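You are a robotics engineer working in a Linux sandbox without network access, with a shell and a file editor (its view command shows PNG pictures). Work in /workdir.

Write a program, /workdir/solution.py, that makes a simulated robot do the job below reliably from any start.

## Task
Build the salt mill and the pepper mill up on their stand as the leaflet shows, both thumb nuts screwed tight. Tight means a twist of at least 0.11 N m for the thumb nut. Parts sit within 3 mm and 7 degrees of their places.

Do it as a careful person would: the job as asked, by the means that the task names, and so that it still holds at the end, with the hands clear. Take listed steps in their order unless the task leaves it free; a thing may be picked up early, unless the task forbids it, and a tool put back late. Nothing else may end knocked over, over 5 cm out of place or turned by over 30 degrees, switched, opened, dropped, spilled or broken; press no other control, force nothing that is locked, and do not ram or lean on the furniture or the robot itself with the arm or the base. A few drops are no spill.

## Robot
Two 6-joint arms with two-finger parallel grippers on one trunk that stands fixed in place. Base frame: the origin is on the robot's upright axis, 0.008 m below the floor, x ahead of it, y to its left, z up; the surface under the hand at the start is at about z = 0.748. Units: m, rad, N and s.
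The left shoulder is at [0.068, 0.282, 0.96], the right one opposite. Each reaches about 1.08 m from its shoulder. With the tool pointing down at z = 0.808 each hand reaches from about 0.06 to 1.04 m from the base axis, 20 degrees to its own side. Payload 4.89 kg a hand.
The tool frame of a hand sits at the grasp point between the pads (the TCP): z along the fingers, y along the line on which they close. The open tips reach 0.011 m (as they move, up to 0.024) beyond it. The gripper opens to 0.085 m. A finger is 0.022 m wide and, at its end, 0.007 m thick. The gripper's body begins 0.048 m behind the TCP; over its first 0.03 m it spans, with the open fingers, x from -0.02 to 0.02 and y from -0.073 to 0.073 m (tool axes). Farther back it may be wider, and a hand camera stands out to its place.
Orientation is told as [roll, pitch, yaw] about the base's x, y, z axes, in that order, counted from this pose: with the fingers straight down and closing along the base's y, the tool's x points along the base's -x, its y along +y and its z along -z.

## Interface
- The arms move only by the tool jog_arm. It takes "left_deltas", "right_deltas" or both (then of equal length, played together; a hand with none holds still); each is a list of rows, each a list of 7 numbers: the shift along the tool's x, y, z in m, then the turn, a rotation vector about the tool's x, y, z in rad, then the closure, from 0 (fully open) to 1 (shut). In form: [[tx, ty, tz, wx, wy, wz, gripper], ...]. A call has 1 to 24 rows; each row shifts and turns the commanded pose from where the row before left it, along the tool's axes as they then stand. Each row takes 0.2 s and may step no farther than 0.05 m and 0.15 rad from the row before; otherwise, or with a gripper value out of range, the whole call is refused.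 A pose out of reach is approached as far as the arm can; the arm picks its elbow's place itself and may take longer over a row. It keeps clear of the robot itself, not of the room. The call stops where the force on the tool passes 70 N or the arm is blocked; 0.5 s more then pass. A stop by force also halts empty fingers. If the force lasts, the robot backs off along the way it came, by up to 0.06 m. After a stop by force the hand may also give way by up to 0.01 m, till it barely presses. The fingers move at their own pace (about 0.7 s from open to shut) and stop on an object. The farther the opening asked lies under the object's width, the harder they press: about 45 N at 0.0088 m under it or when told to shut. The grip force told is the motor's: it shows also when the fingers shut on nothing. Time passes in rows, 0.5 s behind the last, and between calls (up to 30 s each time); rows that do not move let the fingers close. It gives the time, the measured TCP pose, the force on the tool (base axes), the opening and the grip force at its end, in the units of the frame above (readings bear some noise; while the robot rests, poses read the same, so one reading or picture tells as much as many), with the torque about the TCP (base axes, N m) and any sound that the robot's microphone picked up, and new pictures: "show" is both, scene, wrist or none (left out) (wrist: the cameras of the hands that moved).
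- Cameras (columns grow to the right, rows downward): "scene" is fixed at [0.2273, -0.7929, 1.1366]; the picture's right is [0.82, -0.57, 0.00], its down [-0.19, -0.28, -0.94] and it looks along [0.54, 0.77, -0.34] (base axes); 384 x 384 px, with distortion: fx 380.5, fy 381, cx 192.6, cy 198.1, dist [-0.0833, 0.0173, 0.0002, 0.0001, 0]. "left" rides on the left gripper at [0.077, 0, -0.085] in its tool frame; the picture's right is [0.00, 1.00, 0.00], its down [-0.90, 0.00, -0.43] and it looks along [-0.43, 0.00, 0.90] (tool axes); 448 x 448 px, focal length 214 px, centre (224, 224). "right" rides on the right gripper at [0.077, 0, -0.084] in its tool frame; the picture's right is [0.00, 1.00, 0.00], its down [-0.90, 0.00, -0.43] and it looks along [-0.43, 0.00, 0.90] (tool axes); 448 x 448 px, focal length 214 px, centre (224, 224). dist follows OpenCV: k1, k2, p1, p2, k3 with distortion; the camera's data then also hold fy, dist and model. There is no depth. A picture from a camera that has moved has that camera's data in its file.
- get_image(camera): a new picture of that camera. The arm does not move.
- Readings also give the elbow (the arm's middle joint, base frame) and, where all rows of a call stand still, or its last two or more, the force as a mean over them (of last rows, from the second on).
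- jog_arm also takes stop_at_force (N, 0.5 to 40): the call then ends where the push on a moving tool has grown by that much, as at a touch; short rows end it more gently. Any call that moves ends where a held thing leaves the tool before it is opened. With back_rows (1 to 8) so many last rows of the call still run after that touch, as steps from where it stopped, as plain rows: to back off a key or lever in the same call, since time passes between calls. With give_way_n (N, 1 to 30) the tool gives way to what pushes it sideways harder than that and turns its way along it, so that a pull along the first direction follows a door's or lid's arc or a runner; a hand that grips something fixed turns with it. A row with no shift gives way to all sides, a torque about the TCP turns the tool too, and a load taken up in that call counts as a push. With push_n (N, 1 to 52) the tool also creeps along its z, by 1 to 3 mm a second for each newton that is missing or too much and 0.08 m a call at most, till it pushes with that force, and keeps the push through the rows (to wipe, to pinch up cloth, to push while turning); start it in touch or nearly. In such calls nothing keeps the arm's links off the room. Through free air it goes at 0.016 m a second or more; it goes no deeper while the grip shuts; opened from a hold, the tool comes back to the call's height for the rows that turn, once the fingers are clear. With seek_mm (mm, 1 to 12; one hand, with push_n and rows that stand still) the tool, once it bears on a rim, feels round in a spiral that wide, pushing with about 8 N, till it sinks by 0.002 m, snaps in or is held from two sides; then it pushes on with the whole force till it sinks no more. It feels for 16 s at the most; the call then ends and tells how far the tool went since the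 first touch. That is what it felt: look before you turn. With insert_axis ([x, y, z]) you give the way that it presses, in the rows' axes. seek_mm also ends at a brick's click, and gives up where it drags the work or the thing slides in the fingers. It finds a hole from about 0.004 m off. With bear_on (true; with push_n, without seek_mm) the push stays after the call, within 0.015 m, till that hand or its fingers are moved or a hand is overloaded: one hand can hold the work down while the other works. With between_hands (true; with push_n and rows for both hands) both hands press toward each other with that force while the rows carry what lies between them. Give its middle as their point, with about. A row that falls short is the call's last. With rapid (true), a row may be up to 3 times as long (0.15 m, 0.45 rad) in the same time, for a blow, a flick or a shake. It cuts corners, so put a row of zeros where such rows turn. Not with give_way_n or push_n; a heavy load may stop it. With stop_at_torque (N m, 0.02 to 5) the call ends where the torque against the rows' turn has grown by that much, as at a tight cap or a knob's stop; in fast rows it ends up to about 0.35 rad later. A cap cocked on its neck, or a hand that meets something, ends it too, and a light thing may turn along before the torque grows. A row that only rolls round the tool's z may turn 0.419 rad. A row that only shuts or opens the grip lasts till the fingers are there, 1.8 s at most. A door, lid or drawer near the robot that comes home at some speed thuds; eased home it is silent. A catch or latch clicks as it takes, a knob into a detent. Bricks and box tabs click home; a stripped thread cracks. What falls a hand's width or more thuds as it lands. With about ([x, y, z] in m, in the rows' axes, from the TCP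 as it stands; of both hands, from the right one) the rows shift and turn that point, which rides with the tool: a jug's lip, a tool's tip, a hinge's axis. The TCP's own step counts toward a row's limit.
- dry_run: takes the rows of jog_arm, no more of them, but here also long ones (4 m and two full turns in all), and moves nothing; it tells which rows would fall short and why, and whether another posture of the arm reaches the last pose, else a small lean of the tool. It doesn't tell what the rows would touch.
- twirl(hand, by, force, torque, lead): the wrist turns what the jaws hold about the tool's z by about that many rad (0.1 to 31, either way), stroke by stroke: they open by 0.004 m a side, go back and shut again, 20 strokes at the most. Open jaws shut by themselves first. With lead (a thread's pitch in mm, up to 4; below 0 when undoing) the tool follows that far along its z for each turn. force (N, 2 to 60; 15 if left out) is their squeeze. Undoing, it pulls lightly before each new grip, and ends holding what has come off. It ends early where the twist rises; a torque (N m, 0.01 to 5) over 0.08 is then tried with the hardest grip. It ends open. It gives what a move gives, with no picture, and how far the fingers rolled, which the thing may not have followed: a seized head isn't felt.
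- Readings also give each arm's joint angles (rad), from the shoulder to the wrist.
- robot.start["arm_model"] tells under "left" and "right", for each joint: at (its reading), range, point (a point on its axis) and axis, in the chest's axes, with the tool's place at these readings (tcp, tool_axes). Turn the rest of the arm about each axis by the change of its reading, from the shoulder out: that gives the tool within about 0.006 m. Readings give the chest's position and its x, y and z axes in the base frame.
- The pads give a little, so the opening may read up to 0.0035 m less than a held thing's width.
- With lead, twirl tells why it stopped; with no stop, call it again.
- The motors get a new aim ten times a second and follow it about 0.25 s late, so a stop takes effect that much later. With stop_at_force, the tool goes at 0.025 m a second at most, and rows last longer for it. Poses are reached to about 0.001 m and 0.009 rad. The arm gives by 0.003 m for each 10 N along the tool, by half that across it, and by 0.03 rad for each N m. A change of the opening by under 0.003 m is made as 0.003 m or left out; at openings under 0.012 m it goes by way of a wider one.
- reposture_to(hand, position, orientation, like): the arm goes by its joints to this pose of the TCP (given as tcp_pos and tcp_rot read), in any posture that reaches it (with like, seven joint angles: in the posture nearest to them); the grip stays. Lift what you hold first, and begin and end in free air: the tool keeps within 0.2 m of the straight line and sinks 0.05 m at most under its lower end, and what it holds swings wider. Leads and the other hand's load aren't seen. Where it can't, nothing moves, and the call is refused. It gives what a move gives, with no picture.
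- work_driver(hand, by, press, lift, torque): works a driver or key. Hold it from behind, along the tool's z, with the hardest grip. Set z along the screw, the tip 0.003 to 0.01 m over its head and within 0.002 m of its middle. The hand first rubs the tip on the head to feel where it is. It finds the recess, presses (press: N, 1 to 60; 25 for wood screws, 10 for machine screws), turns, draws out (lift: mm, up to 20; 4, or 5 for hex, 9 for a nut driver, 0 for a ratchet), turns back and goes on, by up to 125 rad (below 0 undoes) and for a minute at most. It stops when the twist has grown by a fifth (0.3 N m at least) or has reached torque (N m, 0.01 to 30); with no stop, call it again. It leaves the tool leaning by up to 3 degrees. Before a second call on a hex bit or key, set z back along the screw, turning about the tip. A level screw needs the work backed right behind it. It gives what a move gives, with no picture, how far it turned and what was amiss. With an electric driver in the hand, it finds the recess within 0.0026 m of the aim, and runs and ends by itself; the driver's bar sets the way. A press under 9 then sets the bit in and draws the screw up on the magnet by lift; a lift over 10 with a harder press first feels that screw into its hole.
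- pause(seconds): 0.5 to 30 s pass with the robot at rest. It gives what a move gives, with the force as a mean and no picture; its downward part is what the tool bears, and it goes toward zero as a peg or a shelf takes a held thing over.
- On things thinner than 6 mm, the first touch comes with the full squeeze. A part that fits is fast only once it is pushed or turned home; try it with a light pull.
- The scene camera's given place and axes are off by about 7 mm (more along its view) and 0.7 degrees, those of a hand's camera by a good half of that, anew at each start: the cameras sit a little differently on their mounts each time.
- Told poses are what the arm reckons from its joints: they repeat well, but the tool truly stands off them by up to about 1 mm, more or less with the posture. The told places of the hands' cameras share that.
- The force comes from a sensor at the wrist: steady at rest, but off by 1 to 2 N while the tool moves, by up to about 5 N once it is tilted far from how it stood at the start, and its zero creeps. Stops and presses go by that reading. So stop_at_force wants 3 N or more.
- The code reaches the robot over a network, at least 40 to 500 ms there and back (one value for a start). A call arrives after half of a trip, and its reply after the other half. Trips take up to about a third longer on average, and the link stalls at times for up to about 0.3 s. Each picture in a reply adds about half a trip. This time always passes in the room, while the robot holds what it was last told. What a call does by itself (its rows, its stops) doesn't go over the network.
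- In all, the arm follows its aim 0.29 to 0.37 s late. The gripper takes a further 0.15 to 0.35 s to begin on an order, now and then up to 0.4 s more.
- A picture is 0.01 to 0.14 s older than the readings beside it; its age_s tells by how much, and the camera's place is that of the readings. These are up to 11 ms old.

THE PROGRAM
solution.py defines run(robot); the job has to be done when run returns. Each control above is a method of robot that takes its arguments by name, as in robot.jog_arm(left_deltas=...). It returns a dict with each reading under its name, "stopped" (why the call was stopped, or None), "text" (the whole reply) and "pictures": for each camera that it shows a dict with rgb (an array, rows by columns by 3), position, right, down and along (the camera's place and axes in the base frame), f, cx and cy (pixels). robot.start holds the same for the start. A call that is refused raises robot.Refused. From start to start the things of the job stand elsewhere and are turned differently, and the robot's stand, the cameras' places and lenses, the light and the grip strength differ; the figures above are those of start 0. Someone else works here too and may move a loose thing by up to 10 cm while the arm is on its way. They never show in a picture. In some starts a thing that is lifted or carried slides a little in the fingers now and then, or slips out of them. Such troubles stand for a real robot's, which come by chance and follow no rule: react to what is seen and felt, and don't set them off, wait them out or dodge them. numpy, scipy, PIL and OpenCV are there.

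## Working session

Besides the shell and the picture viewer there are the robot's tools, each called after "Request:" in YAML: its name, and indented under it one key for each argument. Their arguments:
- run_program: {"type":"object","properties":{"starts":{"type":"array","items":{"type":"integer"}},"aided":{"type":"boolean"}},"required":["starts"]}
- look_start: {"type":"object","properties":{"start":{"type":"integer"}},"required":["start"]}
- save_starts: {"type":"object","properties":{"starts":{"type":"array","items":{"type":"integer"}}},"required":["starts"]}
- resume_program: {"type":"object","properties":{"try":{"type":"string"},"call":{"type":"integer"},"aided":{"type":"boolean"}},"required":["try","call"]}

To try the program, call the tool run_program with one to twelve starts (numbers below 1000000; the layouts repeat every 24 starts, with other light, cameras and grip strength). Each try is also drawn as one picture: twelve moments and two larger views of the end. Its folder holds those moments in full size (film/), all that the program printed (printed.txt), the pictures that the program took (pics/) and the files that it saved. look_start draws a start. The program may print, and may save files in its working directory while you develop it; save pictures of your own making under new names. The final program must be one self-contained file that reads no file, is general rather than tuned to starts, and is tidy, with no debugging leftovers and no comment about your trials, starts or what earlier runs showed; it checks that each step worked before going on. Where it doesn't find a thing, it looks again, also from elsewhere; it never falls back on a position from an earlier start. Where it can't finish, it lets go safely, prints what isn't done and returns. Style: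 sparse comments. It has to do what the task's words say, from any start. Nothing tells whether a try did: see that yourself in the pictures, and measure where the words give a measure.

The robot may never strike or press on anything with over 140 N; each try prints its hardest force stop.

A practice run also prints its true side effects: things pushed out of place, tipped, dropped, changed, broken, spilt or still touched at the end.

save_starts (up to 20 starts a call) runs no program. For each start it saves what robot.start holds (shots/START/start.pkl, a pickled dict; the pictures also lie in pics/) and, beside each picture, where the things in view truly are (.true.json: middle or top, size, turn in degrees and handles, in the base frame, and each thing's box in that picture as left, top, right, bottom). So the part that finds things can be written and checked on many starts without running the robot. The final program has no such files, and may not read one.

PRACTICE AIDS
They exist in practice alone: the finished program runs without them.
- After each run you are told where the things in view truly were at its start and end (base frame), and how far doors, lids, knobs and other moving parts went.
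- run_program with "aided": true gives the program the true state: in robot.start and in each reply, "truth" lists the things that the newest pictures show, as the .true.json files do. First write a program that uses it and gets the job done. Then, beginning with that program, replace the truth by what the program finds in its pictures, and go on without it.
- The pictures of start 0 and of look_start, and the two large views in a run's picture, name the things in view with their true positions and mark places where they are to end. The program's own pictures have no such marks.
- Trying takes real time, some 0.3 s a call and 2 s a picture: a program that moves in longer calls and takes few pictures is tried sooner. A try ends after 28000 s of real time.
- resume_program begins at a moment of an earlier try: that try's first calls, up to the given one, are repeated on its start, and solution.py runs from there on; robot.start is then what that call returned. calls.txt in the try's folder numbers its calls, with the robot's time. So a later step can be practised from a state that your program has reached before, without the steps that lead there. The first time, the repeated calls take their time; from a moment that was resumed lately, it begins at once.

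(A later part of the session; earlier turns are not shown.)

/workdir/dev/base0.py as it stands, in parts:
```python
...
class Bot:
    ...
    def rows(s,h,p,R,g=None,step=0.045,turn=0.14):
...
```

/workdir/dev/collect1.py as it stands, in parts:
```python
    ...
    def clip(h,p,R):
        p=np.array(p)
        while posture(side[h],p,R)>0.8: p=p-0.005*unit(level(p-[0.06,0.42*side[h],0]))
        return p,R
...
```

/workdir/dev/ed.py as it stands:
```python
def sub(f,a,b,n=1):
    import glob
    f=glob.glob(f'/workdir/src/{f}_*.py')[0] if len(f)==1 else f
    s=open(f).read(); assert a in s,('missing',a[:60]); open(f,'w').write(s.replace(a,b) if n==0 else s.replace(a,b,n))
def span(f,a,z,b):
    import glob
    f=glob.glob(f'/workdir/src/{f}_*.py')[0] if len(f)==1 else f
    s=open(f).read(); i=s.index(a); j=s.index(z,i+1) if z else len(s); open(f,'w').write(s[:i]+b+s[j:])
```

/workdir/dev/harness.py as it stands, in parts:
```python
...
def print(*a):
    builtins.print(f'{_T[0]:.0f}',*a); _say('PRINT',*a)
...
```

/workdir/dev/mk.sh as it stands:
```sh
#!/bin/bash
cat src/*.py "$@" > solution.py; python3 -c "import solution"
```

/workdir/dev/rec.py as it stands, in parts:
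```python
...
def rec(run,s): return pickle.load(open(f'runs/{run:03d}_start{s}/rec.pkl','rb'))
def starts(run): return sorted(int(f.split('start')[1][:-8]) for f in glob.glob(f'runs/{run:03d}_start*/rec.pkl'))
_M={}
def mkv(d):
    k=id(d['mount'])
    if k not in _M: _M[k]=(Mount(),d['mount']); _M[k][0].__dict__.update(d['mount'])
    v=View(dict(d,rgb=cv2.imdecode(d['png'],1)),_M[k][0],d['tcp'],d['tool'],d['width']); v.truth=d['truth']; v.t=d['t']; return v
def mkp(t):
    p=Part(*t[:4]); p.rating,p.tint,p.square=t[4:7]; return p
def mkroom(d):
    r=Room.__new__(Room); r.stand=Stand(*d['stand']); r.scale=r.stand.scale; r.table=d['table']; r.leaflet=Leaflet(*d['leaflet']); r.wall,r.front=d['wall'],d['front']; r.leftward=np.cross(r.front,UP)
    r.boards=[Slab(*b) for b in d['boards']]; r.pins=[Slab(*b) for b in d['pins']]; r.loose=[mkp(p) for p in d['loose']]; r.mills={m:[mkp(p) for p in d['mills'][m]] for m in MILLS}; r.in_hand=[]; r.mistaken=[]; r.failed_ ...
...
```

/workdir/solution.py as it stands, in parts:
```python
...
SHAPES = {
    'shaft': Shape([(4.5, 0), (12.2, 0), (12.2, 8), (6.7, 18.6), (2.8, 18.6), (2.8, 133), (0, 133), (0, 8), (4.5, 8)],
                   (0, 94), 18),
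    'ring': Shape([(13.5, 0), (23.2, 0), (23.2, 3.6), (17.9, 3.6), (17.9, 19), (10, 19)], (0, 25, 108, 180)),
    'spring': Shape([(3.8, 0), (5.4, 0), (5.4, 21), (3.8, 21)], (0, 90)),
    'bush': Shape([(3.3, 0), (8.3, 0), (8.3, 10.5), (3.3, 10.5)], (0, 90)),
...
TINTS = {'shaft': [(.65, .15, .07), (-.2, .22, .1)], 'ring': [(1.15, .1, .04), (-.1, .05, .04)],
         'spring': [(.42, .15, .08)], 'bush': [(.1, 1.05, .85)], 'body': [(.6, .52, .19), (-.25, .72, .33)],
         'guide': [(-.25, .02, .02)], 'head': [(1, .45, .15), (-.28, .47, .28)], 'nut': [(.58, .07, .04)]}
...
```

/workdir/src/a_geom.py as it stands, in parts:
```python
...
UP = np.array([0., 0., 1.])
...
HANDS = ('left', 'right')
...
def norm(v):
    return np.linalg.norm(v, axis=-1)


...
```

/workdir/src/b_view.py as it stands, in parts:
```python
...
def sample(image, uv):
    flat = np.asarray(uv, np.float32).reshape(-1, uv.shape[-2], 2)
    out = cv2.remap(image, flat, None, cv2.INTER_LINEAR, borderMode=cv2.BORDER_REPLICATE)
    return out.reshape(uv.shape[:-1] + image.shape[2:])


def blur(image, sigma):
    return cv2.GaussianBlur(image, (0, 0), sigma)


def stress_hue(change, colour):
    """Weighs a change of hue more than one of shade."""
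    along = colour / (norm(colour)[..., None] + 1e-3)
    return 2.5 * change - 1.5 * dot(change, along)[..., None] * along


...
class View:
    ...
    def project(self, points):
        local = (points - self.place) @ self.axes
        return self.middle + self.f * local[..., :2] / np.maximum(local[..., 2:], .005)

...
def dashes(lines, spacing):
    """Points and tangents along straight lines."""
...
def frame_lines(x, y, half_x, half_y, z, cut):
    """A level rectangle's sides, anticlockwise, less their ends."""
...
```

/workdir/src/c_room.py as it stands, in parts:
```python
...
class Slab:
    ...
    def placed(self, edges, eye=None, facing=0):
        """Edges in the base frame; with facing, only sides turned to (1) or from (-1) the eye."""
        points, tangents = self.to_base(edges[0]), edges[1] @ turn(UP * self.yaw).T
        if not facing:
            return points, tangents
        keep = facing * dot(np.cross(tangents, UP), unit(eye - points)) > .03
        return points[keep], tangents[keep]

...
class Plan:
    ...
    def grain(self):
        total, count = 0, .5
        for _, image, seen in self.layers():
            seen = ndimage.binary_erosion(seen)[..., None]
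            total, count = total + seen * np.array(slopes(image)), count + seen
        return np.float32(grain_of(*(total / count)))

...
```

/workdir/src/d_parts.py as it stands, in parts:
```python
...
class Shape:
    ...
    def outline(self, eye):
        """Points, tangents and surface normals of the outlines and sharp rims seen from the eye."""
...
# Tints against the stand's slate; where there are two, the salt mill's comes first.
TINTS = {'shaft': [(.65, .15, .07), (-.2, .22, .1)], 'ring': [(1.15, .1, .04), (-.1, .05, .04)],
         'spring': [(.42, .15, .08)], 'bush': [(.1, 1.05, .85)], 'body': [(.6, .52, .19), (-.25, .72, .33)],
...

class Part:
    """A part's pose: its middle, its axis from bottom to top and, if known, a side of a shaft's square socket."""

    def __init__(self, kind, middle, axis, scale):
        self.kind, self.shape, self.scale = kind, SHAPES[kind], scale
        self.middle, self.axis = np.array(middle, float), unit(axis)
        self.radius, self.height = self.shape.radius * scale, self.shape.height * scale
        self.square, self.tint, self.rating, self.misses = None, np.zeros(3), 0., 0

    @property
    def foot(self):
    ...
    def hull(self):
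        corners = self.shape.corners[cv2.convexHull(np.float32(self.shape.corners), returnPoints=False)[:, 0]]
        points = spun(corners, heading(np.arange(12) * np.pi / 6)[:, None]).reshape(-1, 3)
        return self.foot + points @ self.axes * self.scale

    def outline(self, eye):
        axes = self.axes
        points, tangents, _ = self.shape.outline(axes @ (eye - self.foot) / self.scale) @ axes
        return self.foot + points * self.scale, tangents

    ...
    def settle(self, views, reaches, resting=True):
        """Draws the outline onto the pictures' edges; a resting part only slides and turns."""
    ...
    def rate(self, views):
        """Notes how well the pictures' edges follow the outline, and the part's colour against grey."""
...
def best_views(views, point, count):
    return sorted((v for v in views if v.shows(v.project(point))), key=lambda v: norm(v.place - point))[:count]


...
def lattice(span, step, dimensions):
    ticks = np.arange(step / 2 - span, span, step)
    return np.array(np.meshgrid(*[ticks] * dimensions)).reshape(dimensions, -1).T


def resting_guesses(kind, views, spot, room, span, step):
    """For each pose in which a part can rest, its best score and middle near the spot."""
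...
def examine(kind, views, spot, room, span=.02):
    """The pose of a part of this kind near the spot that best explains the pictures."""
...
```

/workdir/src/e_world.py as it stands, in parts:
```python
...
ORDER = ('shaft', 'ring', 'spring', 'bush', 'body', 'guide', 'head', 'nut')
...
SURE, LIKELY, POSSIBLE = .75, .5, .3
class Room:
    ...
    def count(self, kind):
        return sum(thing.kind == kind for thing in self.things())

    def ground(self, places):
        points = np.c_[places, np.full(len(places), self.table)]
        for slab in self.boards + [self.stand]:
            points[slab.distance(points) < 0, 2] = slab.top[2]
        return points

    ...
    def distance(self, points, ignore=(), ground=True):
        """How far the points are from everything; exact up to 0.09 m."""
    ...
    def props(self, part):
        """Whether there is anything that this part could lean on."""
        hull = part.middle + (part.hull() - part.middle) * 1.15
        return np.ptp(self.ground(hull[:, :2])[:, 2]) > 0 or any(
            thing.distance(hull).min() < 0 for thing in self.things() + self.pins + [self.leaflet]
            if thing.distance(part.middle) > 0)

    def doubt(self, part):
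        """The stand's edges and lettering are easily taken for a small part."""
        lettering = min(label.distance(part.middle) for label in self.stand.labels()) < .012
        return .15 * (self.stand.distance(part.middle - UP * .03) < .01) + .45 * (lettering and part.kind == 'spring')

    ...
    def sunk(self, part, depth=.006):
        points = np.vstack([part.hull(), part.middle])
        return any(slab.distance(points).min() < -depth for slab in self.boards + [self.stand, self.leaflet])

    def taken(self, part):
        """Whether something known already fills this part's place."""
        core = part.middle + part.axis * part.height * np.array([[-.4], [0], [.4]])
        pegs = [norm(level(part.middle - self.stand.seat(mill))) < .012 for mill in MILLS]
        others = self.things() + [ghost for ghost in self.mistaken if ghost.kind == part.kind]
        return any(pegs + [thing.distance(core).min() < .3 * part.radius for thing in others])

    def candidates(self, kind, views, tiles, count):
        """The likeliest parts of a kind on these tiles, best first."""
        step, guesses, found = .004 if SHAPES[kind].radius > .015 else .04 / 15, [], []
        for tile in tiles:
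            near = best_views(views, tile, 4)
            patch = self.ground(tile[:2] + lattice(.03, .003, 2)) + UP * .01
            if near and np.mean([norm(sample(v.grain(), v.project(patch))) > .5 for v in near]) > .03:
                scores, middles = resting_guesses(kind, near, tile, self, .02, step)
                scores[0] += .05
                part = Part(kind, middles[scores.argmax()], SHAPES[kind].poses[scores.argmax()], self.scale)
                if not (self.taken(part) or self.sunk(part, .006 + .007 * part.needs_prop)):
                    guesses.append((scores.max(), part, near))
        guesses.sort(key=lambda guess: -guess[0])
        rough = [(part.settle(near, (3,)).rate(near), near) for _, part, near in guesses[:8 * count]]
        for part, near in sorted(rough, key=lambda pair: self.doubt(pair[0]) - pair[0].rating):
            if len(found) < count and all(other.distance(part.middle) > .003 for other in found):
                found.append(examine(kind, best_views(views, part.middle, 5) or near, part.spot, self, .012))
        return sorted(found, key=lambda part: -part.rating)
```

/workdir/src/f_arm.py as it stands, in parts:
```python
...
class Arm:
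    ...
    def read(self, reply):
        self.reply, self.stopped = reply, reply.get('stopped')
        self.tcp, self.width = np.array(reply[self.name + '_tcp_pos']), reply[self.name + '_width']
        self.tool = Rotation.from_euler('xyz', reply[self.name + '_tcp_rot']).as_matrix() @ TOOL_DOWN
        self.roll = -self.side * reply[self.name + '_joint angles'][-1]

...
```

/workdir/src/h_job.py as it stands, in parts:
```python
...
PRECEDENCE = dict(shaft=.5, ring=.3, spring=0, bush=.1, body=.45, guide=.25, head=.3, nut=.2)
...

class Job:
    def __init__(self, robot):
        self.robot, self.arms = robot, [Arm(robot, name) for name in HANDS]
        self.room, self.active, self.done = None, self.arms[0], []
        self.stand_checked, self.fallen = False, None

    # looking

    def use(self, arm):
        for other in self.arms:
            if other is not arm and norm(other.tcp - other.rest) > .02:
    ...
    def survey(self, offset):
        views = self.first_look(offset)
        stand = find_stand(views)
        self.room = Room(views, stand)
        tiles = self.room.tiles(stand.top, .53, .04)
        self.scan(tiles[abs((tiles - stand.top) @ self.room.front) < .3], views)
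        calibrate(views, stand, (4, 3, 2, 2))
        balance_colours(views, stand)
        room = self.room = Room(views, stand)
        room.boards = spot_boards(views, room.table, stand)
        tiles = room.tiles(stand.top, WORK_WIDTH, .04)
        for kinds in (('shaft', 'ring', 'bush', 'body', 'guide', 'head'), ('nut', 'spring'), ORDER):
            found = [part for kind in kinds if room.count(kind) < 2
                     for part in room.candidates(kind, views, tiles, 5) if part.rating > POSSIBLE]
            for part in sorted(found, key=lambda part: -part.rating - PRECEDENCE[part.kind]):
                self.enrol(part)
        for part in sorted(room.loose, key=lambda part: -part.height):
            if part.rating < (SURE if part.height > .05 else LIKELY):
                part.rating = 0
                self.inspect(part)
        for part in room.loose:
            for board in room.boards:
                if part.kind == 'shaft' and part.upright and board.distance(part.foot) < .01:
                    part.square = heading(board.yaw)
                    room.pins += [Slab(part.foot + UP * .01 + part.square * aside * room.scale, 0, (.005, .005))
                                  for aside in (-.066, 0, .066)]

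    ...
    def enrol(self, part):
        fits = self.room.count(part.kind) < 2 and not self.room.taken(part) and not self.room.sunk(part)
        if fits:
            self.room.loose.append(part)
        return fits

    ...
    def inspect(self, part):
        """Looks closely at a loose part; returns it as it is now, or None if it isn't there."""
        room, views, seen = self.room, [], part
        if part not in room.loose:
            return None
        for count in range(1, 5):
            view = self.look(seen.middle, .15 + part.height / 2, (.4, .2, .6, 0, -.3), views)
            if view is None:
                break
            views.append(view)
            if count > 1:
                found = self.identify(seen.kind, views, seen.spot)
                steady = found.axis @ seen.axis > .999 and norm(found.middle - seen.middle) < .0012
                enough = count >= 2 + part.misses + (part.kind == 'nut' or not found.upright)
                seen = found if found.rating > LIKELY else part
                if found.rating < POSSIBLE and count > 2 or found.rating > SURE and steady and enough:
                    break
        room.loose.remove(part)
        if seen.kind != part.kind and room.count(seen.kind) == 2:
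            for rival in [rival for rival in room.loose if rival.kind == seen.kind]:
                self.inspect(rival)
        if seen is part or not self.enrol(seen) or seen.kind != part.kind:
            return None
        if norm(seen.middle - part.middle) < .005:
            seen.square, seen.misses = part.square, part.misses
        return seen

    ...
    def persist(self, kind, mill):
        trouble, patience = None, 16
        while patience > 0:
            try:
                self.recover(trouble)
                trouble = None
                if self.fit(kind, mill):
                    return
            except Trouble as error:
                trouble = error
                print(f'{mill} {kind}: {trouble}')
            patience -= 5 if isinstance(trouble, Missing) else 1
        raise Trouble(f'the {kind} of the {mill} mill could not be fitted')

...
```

```bash
cd /workdir && grep -n "guide" runs/022_start83/log.txt | cut -c1-150 | head -30; grep "spring" runs/022_start93/log.txt | cut -c1-150 | head -20
```

```text
5:106   cand guide 25 [((717, -405), 1.0), ((682, 329), 0.47), ((808, 227), 0.42), ((662, -285), 0.39), ((641, -86), 0.07)]
9:143   examine 2 guide[682.6 330.1 756.7] tilt42 r0.47 b-0.55 
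10:146   examine 3 guide[682.1 330.  756.7] tilt42 r0.47 b-0.54 
11:150   examine 4 guide[682.5 329.8 756.7] tilt42 r0.47 b-0.55 
124:720 FIT guide salt call 347
125:731   cand guide 3 [((705, 37), 0.16), ((772, 11), 0.08), ((674, -3), -0.07), ((640, -70), -0.09)]
126:781   cand guide 16 [((636, -98), 0.03), ((716, -87), -0.02), ((667, 11), -0.05), ((674, -1), -0.08)]
127:849   cand guide 34 [((682, 329), 0.6), ((768, 1), 0.06), ((671, 28), 0.02), ((666, 11), -0.0)]
128:863   examine 2 guide[682.2 330.1 756.7] tilt42 r0.57 b-0.44 
129:867   examine 3 guide[682.5 329.8 756.7] tilt42 r0.57 b-0.53 
130:880   examine 4 guide[682.3 329.6 756.7] tilt42 r0.54 b-0.61 
135:906 FIT guide salt call 440
136:912   examine 2 guide[544.9 122.8 749.2] tilt0 r0.98 b-0.19 
139:926   hold guide[720.8  -7.  947.2] tilt0 r0.98 b-0.19  slide0.0 st0.85
142:940   after guide[722.1  -5.6 857.3] tilt0 r0.81 b-0.46 
143:940 FIT guide pepper call 461
144:952   examine 2 guide[ 717.4 -404.7  761.6] tilt0 r0.99 b-0.36 
147:964   hold guide[ 687.4 -106.9  946.5] tilt0 r0.99 b-0.36  slide-0.0 st0.81
150:978   after guide[ 688.4 -107.4  857.3] tilt0 r0.54 b-0.55 
112   cand spring 23 [((773, 211), 0.76), ((635, 105), 0.65), ((834, 453), 0.62), ((805, 324), 0.59), ((821, -67), 0.59)]
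314 FIT spring salt call 140
324   examine 2 spring[633.6 110.8 761.3] tilt90 r0.17 b0.73 
333   examine 3 spring[634.6 110.8 761.3] tilt90 r0.06 b0.72 
350   cand spring 3 [((640, 35), 0.18), ((640, 111), 0.17), ((569, -52), 0.15), ((639, 134), 0.05)]
404   cand spring 15 [((805, 324), 0.7), ((641, 110), 0.18), ((641, 13), 0.0), ((642, 34), -0.02)]
413   examine 2 spring[805.8 323.8 745.6] tilt0 r1.24 b0.26 
432   hold spring[681.2 127.6 936.4] tilt0 r1.24 b0.26  slide-0.0 st0.88
449   after spring[681.6 127.3 783.5] tilt0 r-0.31 b0.00 
449 FIT spring pepper call 199
456   examine 2 spring[773.7 212.  745.6] tilt0 r1.09 b0.18 
471   hold spring[684.9  25.2 935.8] tilt0 r1.09 b0.18  slide0.0 st0.88
488   after spring[685.6  25.1 783.5] tilt0 r-0.27 b0.00 
```

```bash
cd /workdir && export OMP_NUM_THREADS=1 && cat > /tmp/t.py <<'E'
exec(open('dev/rec.py').read())
def d(p): return (tuple(int(x) for x in p.middle*1e3),int(np.degrees(np.arccos(p.axis[2].clip(-1,1)))),round(float(p.rating),2))
R=rec(22,83); E=[r for r in R if r[0]=='examine' and r[1]=='guide']; rows=[]
for r in (E[2],E[5]):
    V=[mkv(x) for x in r[2]]; room=mkroom(r[4]); p=examine('guide',V,r[3],room); print(d(p),p.fit,p.tint,room.props(p),room.sunk(p),[round(b.distance(p.hull()).min()*1e3,1) for b in room.boards]); row=[]
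    for v in V:
        im=cv2.resize(v.rgb[:,:,::-1],None,fx=2,fy=2)
        for u in v.project(np.vstack([p.outline(v.place)[0]]+[b.placed(dashes(frame_lines(0,0,*b.half,0,0),.004))[0] for b in room.boards])): cv2.circle(im,tuple(np.int32(u.clip(-9,999)*2+1)),0,(0,255,0))
        row.append(cv2.getRectSubPix(im,(300,300),tuple(v.project(p.middle)*2)))
    rows.append(np.hstack((row*5)[:4]))
cv2.imwrite('m.png',np.vstack(rows))
E
python3 /tmp/t.py
```

```text
((682, 329, 756), 42, 0.47) 0.4687879365771316 [-0.55  0.13  0.06] True False [np.float64(2.0), np.float64(484.0)]
((682, 329, 756), 42, 0.54) 0.5651609529777376 [-0.61  0.15  0.07] True False [np.float64(1.8), np.float64(483.8)]
```

View /workdir/m.png

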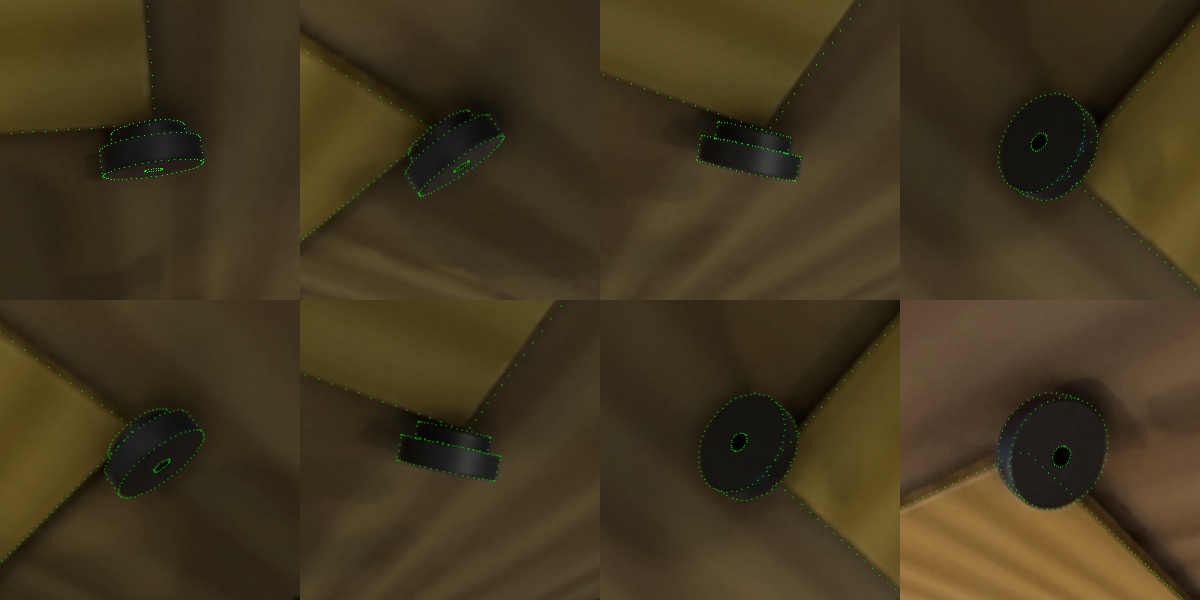

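```bash
cd /workdir && export OMP_NUM_THREADS=1 && cat > /tmp/t.py <<'E'
exec(open('dev/rec.py').read())
import re
out=[]
for dd in sorted(glob.glob('runs/019_*')+glob.glob('runs/02[12]_*')):
    t=open(dd+'/log.txt').read().split('\n')
    for h in HANDS:
        F=sorted(glob.glob(dd+f'/pics/0[0-3]?_{h}.png'))[2:7]; b=[];n=[]
        for f in F:
            im=blur(blur(cv2.imread(f)[:,:,::-1].astype(np.float32),.6),.5)[20:250]; g=norm(stress_hue(np.gradient(im,axis=1),im)); b.append(np.median(norm(im))); n.append(np.percentile(g,30))
        r=[float(re.findall(r' r(-?[\d.]+)',l)[0]) for k,l in enumerate(t[:-1]) if 'examine' in l and f' pick {h}' in t[k+1] and 'nut' not in l and 'spring' not in l]
        out.append((round(float(np.mean(b))),round(float(np.mean(n)),2),dd[14:]+h[0],round(float(np.min(r or [9])),2)))
print(*sorted(out))
E
python3 /tmp/t.py
```

```text
(119, 0.81, '50l', 0.84) (120, 0.87, '72l', 9.0) (121, 0.94, '87l', 0.89) (124, 1.04, '50r', 0.85) (127, 0.81, '83r', 0.89) (127, 1.76, '63l', 0.8) (129, 0.81, '78l', 0.88) (130, 0.98, '73l', 0.84) (131, 0.75, '92r', 0.84) (131, 1.15, '86r', 0.85) (132, 0.9, '76r', 0.9) (134, 1.76, '88l', 0.91) (135, 0.92, '76l', 0.7) (137, 1.73, '72r', 0.81) (140, 0.87, '88r', 0.89) (140, 1.78, '86l', 0.78) (141, 0.96, '49r', 1.03) (141, 1.01, '94r', 0.82) (141, 1.15, '87r', 0.71) (142, 0.75, '89l', 1.06) (142, 0.84, '79l', 0.79) (142, 1.29, '69l', 0.71) (142, 1.7, '73r', 0.88) (143, 0.84, '92l', 1.0) (143, 1.06, '70l', 0.87) (144, 1.14, '74r', 0.81) (144, 1.26, '85l', 0.85) (146, 0.92, '83l', 0.54) (148, 0.86, '74l', 0.83) (148, 0.92, '66r', 0.83) (148, 1.06, '75l', 0.87) (150, 1.69, '84l', 0.84) (151, 0.85, '94l', 0.9) (152, 1.54, '78r', 0.65) (152, 1.7, '84r', 0.77) (153, 0.98, '49l', 0.83) (153, 1.16, '66l', 0.8) (154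, 1.02, '48l', 9.0) (155, 0.79, '79r', 0.84) (155, 0.81, '53l', 0.77) (158, 0.82, '80l', 0.85) (158, 1.09, '89r', 0.82) (160, 1.27, '93l', 0.82) (160, 1.36, '95l', 0.81) (160, 1.41, '69r', 9.0) (163, 1.2, '80r', 0.93) (164, 0.99, '51l', 0.75) (164, 1.41, '77l', 0.83) (164, 1.86, '70r', 0.77) (165, 0.92, '93r', 9.0) (165, 1.24, '59l', 0.54) (166, 0.75, '61r', 9.0) (167, 0.89, '90l', 0.82) (167, 1.75, '91l', 0.92) (168, 0.84, '85r', 9.0) (168, 0.95, '90r', 0.8) (174, 1.12, '65r', 0.95) (175, 0.98, '61l', 0.71) (175, 1.48, '65l', 0.85) (175, 1.6, '63r', 0.63) (179, 1.98, '91r', 0.66) (181, 1.0, '81l', 0.9) (182, 1.52, '95r', 0.77) (183, 0.94, '82l', 0.83) (184, 1.14, '75r', 0.84) (188, 1.4, '48r', 0.95) (190, 1.57, '53r', 0.58) (192, 0.93, '77r', 0.77) (193, 1.24, '51r', 0.83) (198, 1.57, '82r', 0.82) (201, 1.44, '59r', 0.9) (202, 1.62, '81r', 0.84)
```

```bash
cd /workdir && export OMP_NUM_THREADS=1 && cat > /tmp/t.py <<'E'
exec(open('dev/rec.py').read())
import collections
D=collections.defaultdict(list)
for run in (19,21,22):
  for s in starts(run):
    if s==78: continue
    R=rec(run,s)
    for r in R:
        if r[0]=='examine' and r[5][4]>.4: p=mkp(r[5]); D[p.kind].append([p.rating,*p.tint,p.axis[2],s])
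    del R
for k in ORDER:
    A=np.array(D[k]); U=np.array(TINTS[k]); j=norm((A[:,None,1:4]-U)/[.3,.1,.06]).argmin(1)
    for i,u in enumerate(U):
        B=A[j==i]; odd=norm((B[:,1:4]-u)/([.3,.05,.03]+u*[0,.3,.2]))
        print(k,u,len(B),'mean',B[:,1:4].mean(0),'sd',B[:,1:4].std(0),'odd',np.percentile(odd,[50,90,100]),'r',np.percentile(B[:,0],[0,5,25,50]),B[B[:,0].argsort()[:3],5])
E
python3 /tmp/t.py
```

```text
shaft [0.65 0.15 0.07] 37 mean [0.56 0.16 0.07] sd [0.19 0.05 0.02] odd [0.72 1.5  2.49] r [0.84 0.89 0.96 1.02] [50. 70. 90.]
shaft [-0.2   0.22  0.1 ] 47 mean [-0.31  0.24  0.12] sd [0.16 0.08 0.03] odd [0.77 1.79 3.38] r [0.58 0.9  0.99 1.07] [91. 84. 91.]
ring [1.15 0.1  0.04] 39 mean [0.93 0.08 0.04] sd [0.16 0.03 0.01] odd [0.79 1.71 2.75] r [0.69 0.9  0.93 0.96] [91. 95. 59.]
ring [-0.1   0.05  0.04] 44 mean [-0.1   0.08  0.04] sd [0.24 0.05 0.02] odd [1.05 2.01 3.14] r [0.69 0.78 0.87 0.89] [95. 91. 95.]
spring [0.42 0.15 0.08] 199 mean [0.29 0.12 0.07] sd [0.2  0.08 0.03] odd [1.1  2.06 4.35] r [0.4  0.48 0.62 1.05] [80. 53. 90.]
bush [0.1  1.05 0.85] 92 mean [-0.12  1.16  0.89] sd [0.23 0.3  0.14] odd [1.27 2.18 3.95] r [0.55 0.59 1.02 1.08] [53. 53. 53.]
body [0.6  0.52 0.19] 87 mean [0.4  0.48 0.19] sd [0.3  0.11 0.04] odd [1.2  1.94 3.51] r [0.68 0.72 0.85 0.9 ] [69. 61. 69.]
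body [-0.25  0.72  0.33] 91 mean [-0.46  0.72  0.38] sd [0.27 0.19 0.07] odd [1.34 2.39 3.1 ] r [0.57 0.72 0.89 1.  ] [63. 63. 63.]
guide [-0.25  0.02  0.02] 113 mean [-0.46  0.03  0.02] sd [0.23 0.07 0.03] odd [1.45 3.02 4.67] r [0.44 0.54 0.79 0.92] [59. 83. 83.]
head [1.   0.45 0.15] 66 mean [0.7  0.42 0.15] sd [0.14 0.08 0.04] odd [1.3  1.77 2.32] r [0.77 0.84 0.93 0.98] [70. 82. 77.]
head [-0.28  0.47  0.28] 66 mean [-0.41  0.44  0.29] sd [0.13 0.1  0.04] odd [0.85 1.3  1.68] r [0.53 0.76 0.82 0.91] [53. 77. 53.]
nut [0.58 0.07 0.04] 223 mean [0.58 0.07 0.04] sd [0.2  0.07 0.03] odd [1.02 2.01 4.92] r [0.47 0.7  0.94 1.04] [77. 80. 75.]
```

```bash
cd /workdir && export OMP_NUM_THREADS=1 && PYTHONPATH=dev python3 - <<'E'
from ed import *
span('d',"TINTS = {","\n\nclass Part","""TINTS = {'shaft': [(.6, .15, .07), (-.3, .23, .11)], 'ring': [(1, .09, .04), (-.1, .07, .04)],
         'spring': [(.36, .13, .07)], 'bush': [(-.05, 1.15, .88)], 'body': [(.45, .5, .19), (-.42, .72, .37)],
         'guide': [(-.43, .04, .02)], 'head': [(.8, .43, .15), (-.38, .45, .29)], 'nut': [(.58, .07, .04)]}
USUAL_FIT = dict(shaft=.55, ring=.75, spring=.48, bush=.75, body=.72, guide=.72, head=.74, nut=.6)
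""")
E
cat > /tmp/t.py <<'E'
exec(open('dev/rec.py').read())
def d(p): return (tuple(int(x) for x in p.middle*1e3),int(np.degrees(np.arccos(p.axis[2].clip(-1,1)))),round(float(p.rating),2))
rows=[]
for run,s,k in ((19,53,'bush'),(19,63,'body'),(19,59,'guide'),(19,53,'head')):
    R=rec(run,s); E=[r for r in R if r[0]=='examine' and r[1]==k and .4<r[5][4]<.66]; r=max(E,key=lambda r:len(r[2]))
    V=[mkv(x) for x in r[2]]; room=mkroom(r[4]); p=examine(k,V,r[3],room); print(k,r[5][4],d(p),p.fit,p.tint,room.props(p),room.sunk(p),room.doubt(p)); row=[]
    for v in V:
        im=cv2.resize(v.rgb[:,:,::-1],None,fx=2,fy=2)
        for u in v.project(p.outline(v.place)[0]): cv2.circle(im,tuple(np.int32(u.clip(-9,999)*2+1)),0,(0,255,0))
        row.append(cv2.getRectSubPix(im,(260,220),tuple(v.project(p.middle)*2)))
    rows.append(np.hstack((row*5)[:4]))
cv2.imwrite('m.png',np.vstack(rows))
E
python3 /tmp/t.py
```

```text
bush 0.5943846378671688 ((635, -52, 774), 89, 0.59) 0.5957884784003966 [-0.3   1.51  0.87] True False 0.15
body 0.6332183130256157 ((828, -255, 752), 91, 0.66) 0.533942105356421 [-0.15  0.73  0.45] True False 0.0
guide 0.5354633113759153 ((681, 329, 756), 42, 0.69) 0.6007033616265224 [-0.82  0.14  0.08] True False 0.0
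head 0.5297821753845835 ((561, 272, 771), 23, 0.8) 0.6518945703341217 [-0.43  0.45  0.31] True False 0.0
```

View /workdir/m.png

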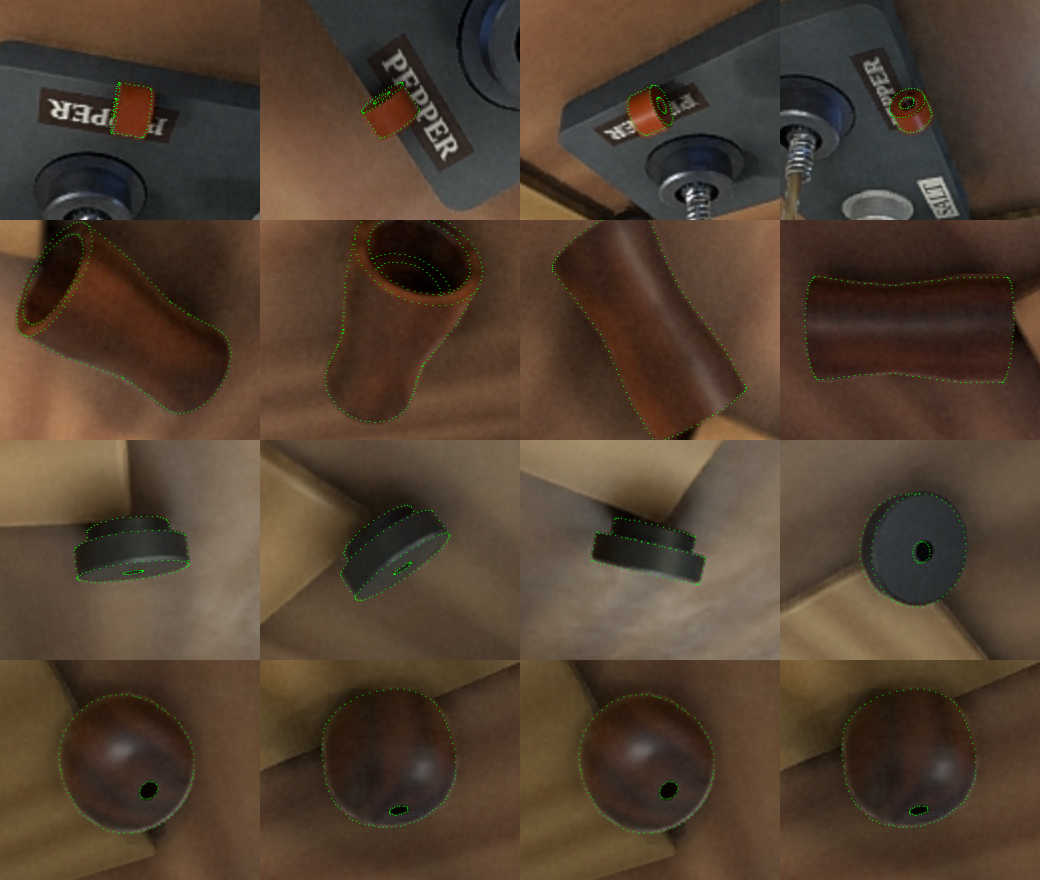

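```bash
cd /workdir && export OMP_NUM_THREADS=1 && PYTHONPATH=dev python3 - <<'E'
from ed import *
sub('e','''easily taken for a small part."""
''','''easily taken for a small grey part."""
        if part.kind in ('bush', 'body', 'head'):
            return 0
''')
sub('h',"self.stand_checked, self.fallen = False, None","self.stand_checked, self.fallen, self.lenience = False, None, 0")
sub('h',"seen = found if found.rating > LIKELY else part","seen = found if found.rating > LIKELY - self.lenience else part")
sub('h',"        trouble, patience = None, 16\n","        trouble, patience, self.lenience = None, 20, 0\n")
sub('h',"""            patience -= 5 if isinstance(trouble, Missing) else 1
""","""            patience -= 6 if isinstance(trouble, Missing) else 1
            self.lenience += .07 * isinstance(trouble, Missing)
""")
sub('h',"key=lambda part: -part.rating - PRECEDENCE[part.kind]):","key=precedence, reverse=True):")
sub('h','''

class Job:''','''

def precedence(part):
    return part.rating + PRECEDENCE[part.kind] - .3 * (part.kind == 'shaft' and not part.upright)


class Job:''')
E
cat > dev/sv.py <<'E'
# replays the survey's enrolment on recorded views and compares it with what the run ended up picking
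exec(open('dev/rec.py').read())
def d(p): return (p.kind,tuple(int(x) for x in p.middle*1e3),int(np.degrees(np.arccos(p.axis[2].clip(-1,1)))),round(float(p.rating),2))
for a in sys.argv[1:]:
    run,s=map(int,a.split(':')); R=rec(run,s); c=[r for r in R if r[0]=='candidates'][0]; V=[mkv(x) for x in c[2]]; room=mkroom(c[4]); tiles=c[3]
    old=mkroom([r for r in R if r[0]=='fit'][0][4]).loose; del R; j=Job.__new__(Job); j.room=room; t0=time.time()
    for kinds in (('shaft', 'ring', 'bush', 'body', 'guide', 'head'), ('nut', 'spring'), ORDER):
        found = [part for kind in kinds if room.count(kind) < 2 for part in room.candidates(kind, V, tiles, 5) if part.rating > POSSIBLE]
        for part in sorted(found, key=precedence, reverse=True): j.enrol(part)
    same=lambda p,q:p.kind==q.kind and norm(p.middle-q.middle)<.006
    print(a,len(room.loose),round(time.time()-t0),'new',[d(p) for p in room.loose if not any(same(p,q) for q in old)],'gone',[d(p) for p in old if not any(same(p,q) for q in room.loose)],flush=True); _M.clear()
E
(timeout 570 python3 dev/sv.py 22:72 22:73 22:74 22:77 22:83 22:85 21:82 21:87 21:90 > /tmp/a.txt 2>&1 &  timeout 570 python3 dev/sv.py 22:89 22:91 22:92 22:93 22:94 22:95 21:80 21:81 21:88 > /tmp/b.txt 2>&1; wait); cat /tmp/a.txt /tmp/b.txt
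```

```text
22:72 16 40 new [] gone []
22:73 16 37 new [] gone []
22:74 16 37 new [] gone []
22:77 16 37 new [('head', (561, 272, 771), 26, 0.93)] gone []
22:83 16 38 new [('guide', (682, 329, 756), 42, 0.63)] gone []
22:85 16 38 new [] gone []
21:82 16 37 new [('nut', (626, 20, 770), 89, 0.43)] gone []
21:87 16 38 new [] gone []
21:90 16 37 new [] gone []
22:89 16 38 new [] gone []
22:91 16 43 new [('shaft', (876, -361, 752), 89, 0.54), ('nut', (854, 184, 760), 0, 0.45)] gone [('shaft', (855, 183, 825), 0, 1.01), ('nut', (879, -423, 747), 0, 0.92)]
22:92 16 37 new [] gone []
22:93 16 37 new [] gone []
22:94 16 40 new [('shaft', (751, -203, 750), 93, 0.53), ('nut', (766, -319, 763), 0, 0.67)] gone [('shaft', (767, -319, 824), 0, 0.79), ('nut', (815, -212, 751), 0, 0.91)]
22:95 16 41 new [] gone []
21:80 16 37 new [] gone []
21:81 16 37 new [] gone []
21:88 16 35 new [] gone []
```

```bash
cd /workdir && export OMP_NUM_THREADS=1 && cat > /tmp/t.py <<'E'
exec(open('dev/rec.py').read())
def d(p): return (tuple(int(x) for x in p.middle*1e3),int(np.degrees(np.arccos(p.axis[2].clip(-1,1)))),round(float(p.rating),2))
for a in sys.argv[1:]:
    run,s=map(int,a.split(':')); R=rec(run,s); c=[r for r in R if r[0]=='candidates'][0]; V=[mkv(x) for x in c[2]]; room=mkroom(c[4]); tiles=c[3]
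    old=[p for p in mkroom([r for r in R if r[0]=='fit'][0][4]).loose if p.kind=='shaft']; del R; G=[]
    for tile in tiles:
        near=best_views(V,tile,4); patch=room.ground(tile[:2]+lattice(.03,.003,2))+UP*.01
        if near and np.mean([norm(sample(v.grain(),v.project(patch)))>.5 for v in near])>.03:
            sc,m=resting_guesses('shaft',near,tile,room,.02,.04/15); G.append((sc[0],sc[1:].max(),min(norm(m[0]-p.middle) for p in old)<.004))
    G=np.array(G); T=G[:,2]>0
    print(a,'true up/other',G[T,:2].ravel(),'false up',np.sort(G[~T,0])[::-1][[0,1,2,10]],'false other',np.sort(G[~T,1])[::-1][[0,5,20,40]]); _M.clear()
E
(python3 /tmp/t.py 22:91 22:94 22:72 22:95 &  python3 /tmp/t.py 22:92 22:74 22:89 21:88; wait)
```

```text
22:92 true up/other [0.57 0.35 0.48 0.28] false up [0.31 0.29 0.28 0.18] false other [0.56 0.53 0.5  0.46]
22:74 true up/other [0.52 0.26 0.43 0.24] false up [0.24 0.22 0.22 0.16] false other [0.56 0.48 0.44 0.4 ]
22:89 true up/other [0.48 0.36 0.49 0.32] false up [0.25 0.2  0.2  0.17] false other [0.58 0.51 0.44 0.4 ]
21:88 true up/other [0.55 0.27 0.42 0.26 0.42 0.23 0.45 0.41] false up [0.25 0.22 0.22 0.15] false other [0.53 0.49 0.45 0.42]
22:91 true up/other [0.56 0.24 0.31 0.2 ] false up [0.29 0.24 0.24 0.16] false other [0.54 0.48 0.43 0.39]
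22:94 true up/other [0.32 0.21 0.5  0.32] false up [0.22 0.19 0.19 0.15] false other [0.5  0.47 0.42 0.39]
22:72 true up/other [0.43 0.25 0.5  0.31] false up [0.27 0.26 0.25 0.18] false other [0.54 0.48 0.42 0.38]
22:95 true up/other [0.58 0.45 0.43 0.3 ] false up [0.28 0.27 0.22 0.17] false other [0.53 0.48 0.45 0.42]
```

```bash
cd /workdir && export OMP_NUM_THREADS=1 && PYTHONPATH=dev python3 - <<'E'
from ed import *
span('e',"                part = Part(kind, middles[scores.argmax()]","        for part, near in sorted(rough",'''                for i in {scores.argmax(), 0} if thorough else {scores.argmax()}:
                    part = Part(kind, middles[i], SHAPES[kind].poses[i], self.scale)
                    if not (self.taken(part) or self.sunk(part, .006 + .007 * part.needs_prop)):
                        guesses.append((scores[i], part, near))
        guesses = sorted(guesses, key=lambda guess: -guess[0])[:count * (60 if thorough else 8)]
        rough = [(part.settle(near, (3,)).rate(near), near) for _, part, near in guesses]
''')
sub('e',"        for tile in tiles:\n            near = best_views","        thorough = kind == 'shaft'  # any straight edge passes for a shaft at first sight\n        for tile in tiles:\n            near = best_views")
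E
sed -n '/def candidates/,$p' src/e_world.py
(timeout 570 python3 dev/sv.py 22:72 22:73 22:74 22:77 22:83 22:85 21:82 21:87 21:90 21:75 21:76 > /tmp/a.txt 2>&1 &  timeout 570 python3 dev/sv.py 22:89 22:91 22:92 22:93 22:94 22:95 21:80 21:81 21:88 21:79 21:84 > /tmp/b.txt 2>&1; wait); cat /tmp/a.txt /tmp/b.txt
```

```text
    def candidates(self, kind, views, tiles, count):
        """The likeliest parts of a kind on these tiles, best first."""
        step, guesses, found = .004 if SHAPES[kind].radius > .015 else .04 / 15, [], []
        thorough = kind == 'shaft'  # any straight edge passes for a shaft at first sight
        for tile in tiles:
            near = best_views(views, tile, 4)
            patch = self.ground(tile[:2] + lattice(.03, .003, 2)) + UP * .01
            if near and np.mean([norm(sample(v.grain(), v.project(patch))) > .5 for v in near]) > .03:
                scores, middles = resting_guesses(kind, near, tile, self, .02, step)
                scores[0] += .05
                for i in {scores.argmax(), 0} if thorough else {scores.argmax()}:
                    part = Part(kind, middles[i], SHAPES[kind].poses[i], self.scale)
                    if not (self.taken(part) or self.sunk(part, .006 + .007 * part.needs_prop)):
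                        guesses.append((scores[i], part, near))
        guesses = sorted(guesses, key=lambda guess: -guess[0])[:count * (60 if thorough else 8)]
        rough = [(part.settle(near, (3,)).rate(near), near) for _, part, near in guesses]
        for part, near in sorted(rough, key=lambda pair: self.doubt(pair[0]) - pair[0].rating):
            if len(found) < count and all(other.distance(part.middle) > .003 for other in found):
                found.append(examine(kind, best_views(views, part.middle, 5) or near, part.spot, self, .012))
        return sorted(found, key=lambda part: -part.rating)


22:72 16 43 new [] gone []
22:73 16 40 new [] gone []
22:74 16 40 new [] gone []
22:77 16 39 new [('head', (561, 272, 771), 26, 0.93)] gone []
22:83 16 40 new [('guide', (682, 329, 756), 42, 0.63)] gone []
22:85 16 40 new [] gone []
21:82 16 40 new [('nut', (626, 20, 770), 89, 0.43)] gone []
21:87 16 40 new [] gone []
21:90 16 41 new [] gone []
21:75 16 42 new [] gone []
21:76 16 42 new [] gone []
22:89 16 39 new [] gone []
22:91 16 46 new [] gone []
22:92 16 40 new [] gone []
22:93 16 38 new [] gone []
22:94 16 41 new [] gone []
22:95 16 43 new [] gone []
21:80 16 41 new [] gone []
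21:81 16 42 new [] gone []
21:88 16 39 new [] gone []
21:79 16 42 new [] gone []
21:84 16 39 new [] gone []
```

```bash
cd /workdir && export OMP_NUM_THREADS=1 && python3 dev/ln1.py | tail -3 & cd /workdir; OMP_NUM_THREADS=1 timeout 200 python3 dev/mock2.py 22:83 | uniq | head; wait; dev/mk.sh dev/harness.py; cp -r src bak/src023
```

```text
salt guide: a guide was not found
FAIL the guide of the salt mill could not be fitted
22:83 26 562 28 side0.74 bod90L1.7 bod90L-0.8 bod90R0.95
3 [((545, 7, 787), 70, 0.72), ((642, -28, 802), 80, 0.32), ((535, 131, 783), 83, 0.29), ((544, -59, 780), 80, 0.18)] 1.8
16 [((546, 7, 787), 70, 0.77), ((776, -225, 772), 73, 0.2), ((615, -83, 802), 99, 0.1), ((570, -151, 780), 80, 0.08)] 4.6
9 [((720, 61, 771), 97, 1.04), ((628, -130, 772), 96, 0.68), ((825, 88, 752), 87, 0.52), ((722, -15, 768), 88, 0.37)] 8.6 true 722 61 773, 629 -131 773
```

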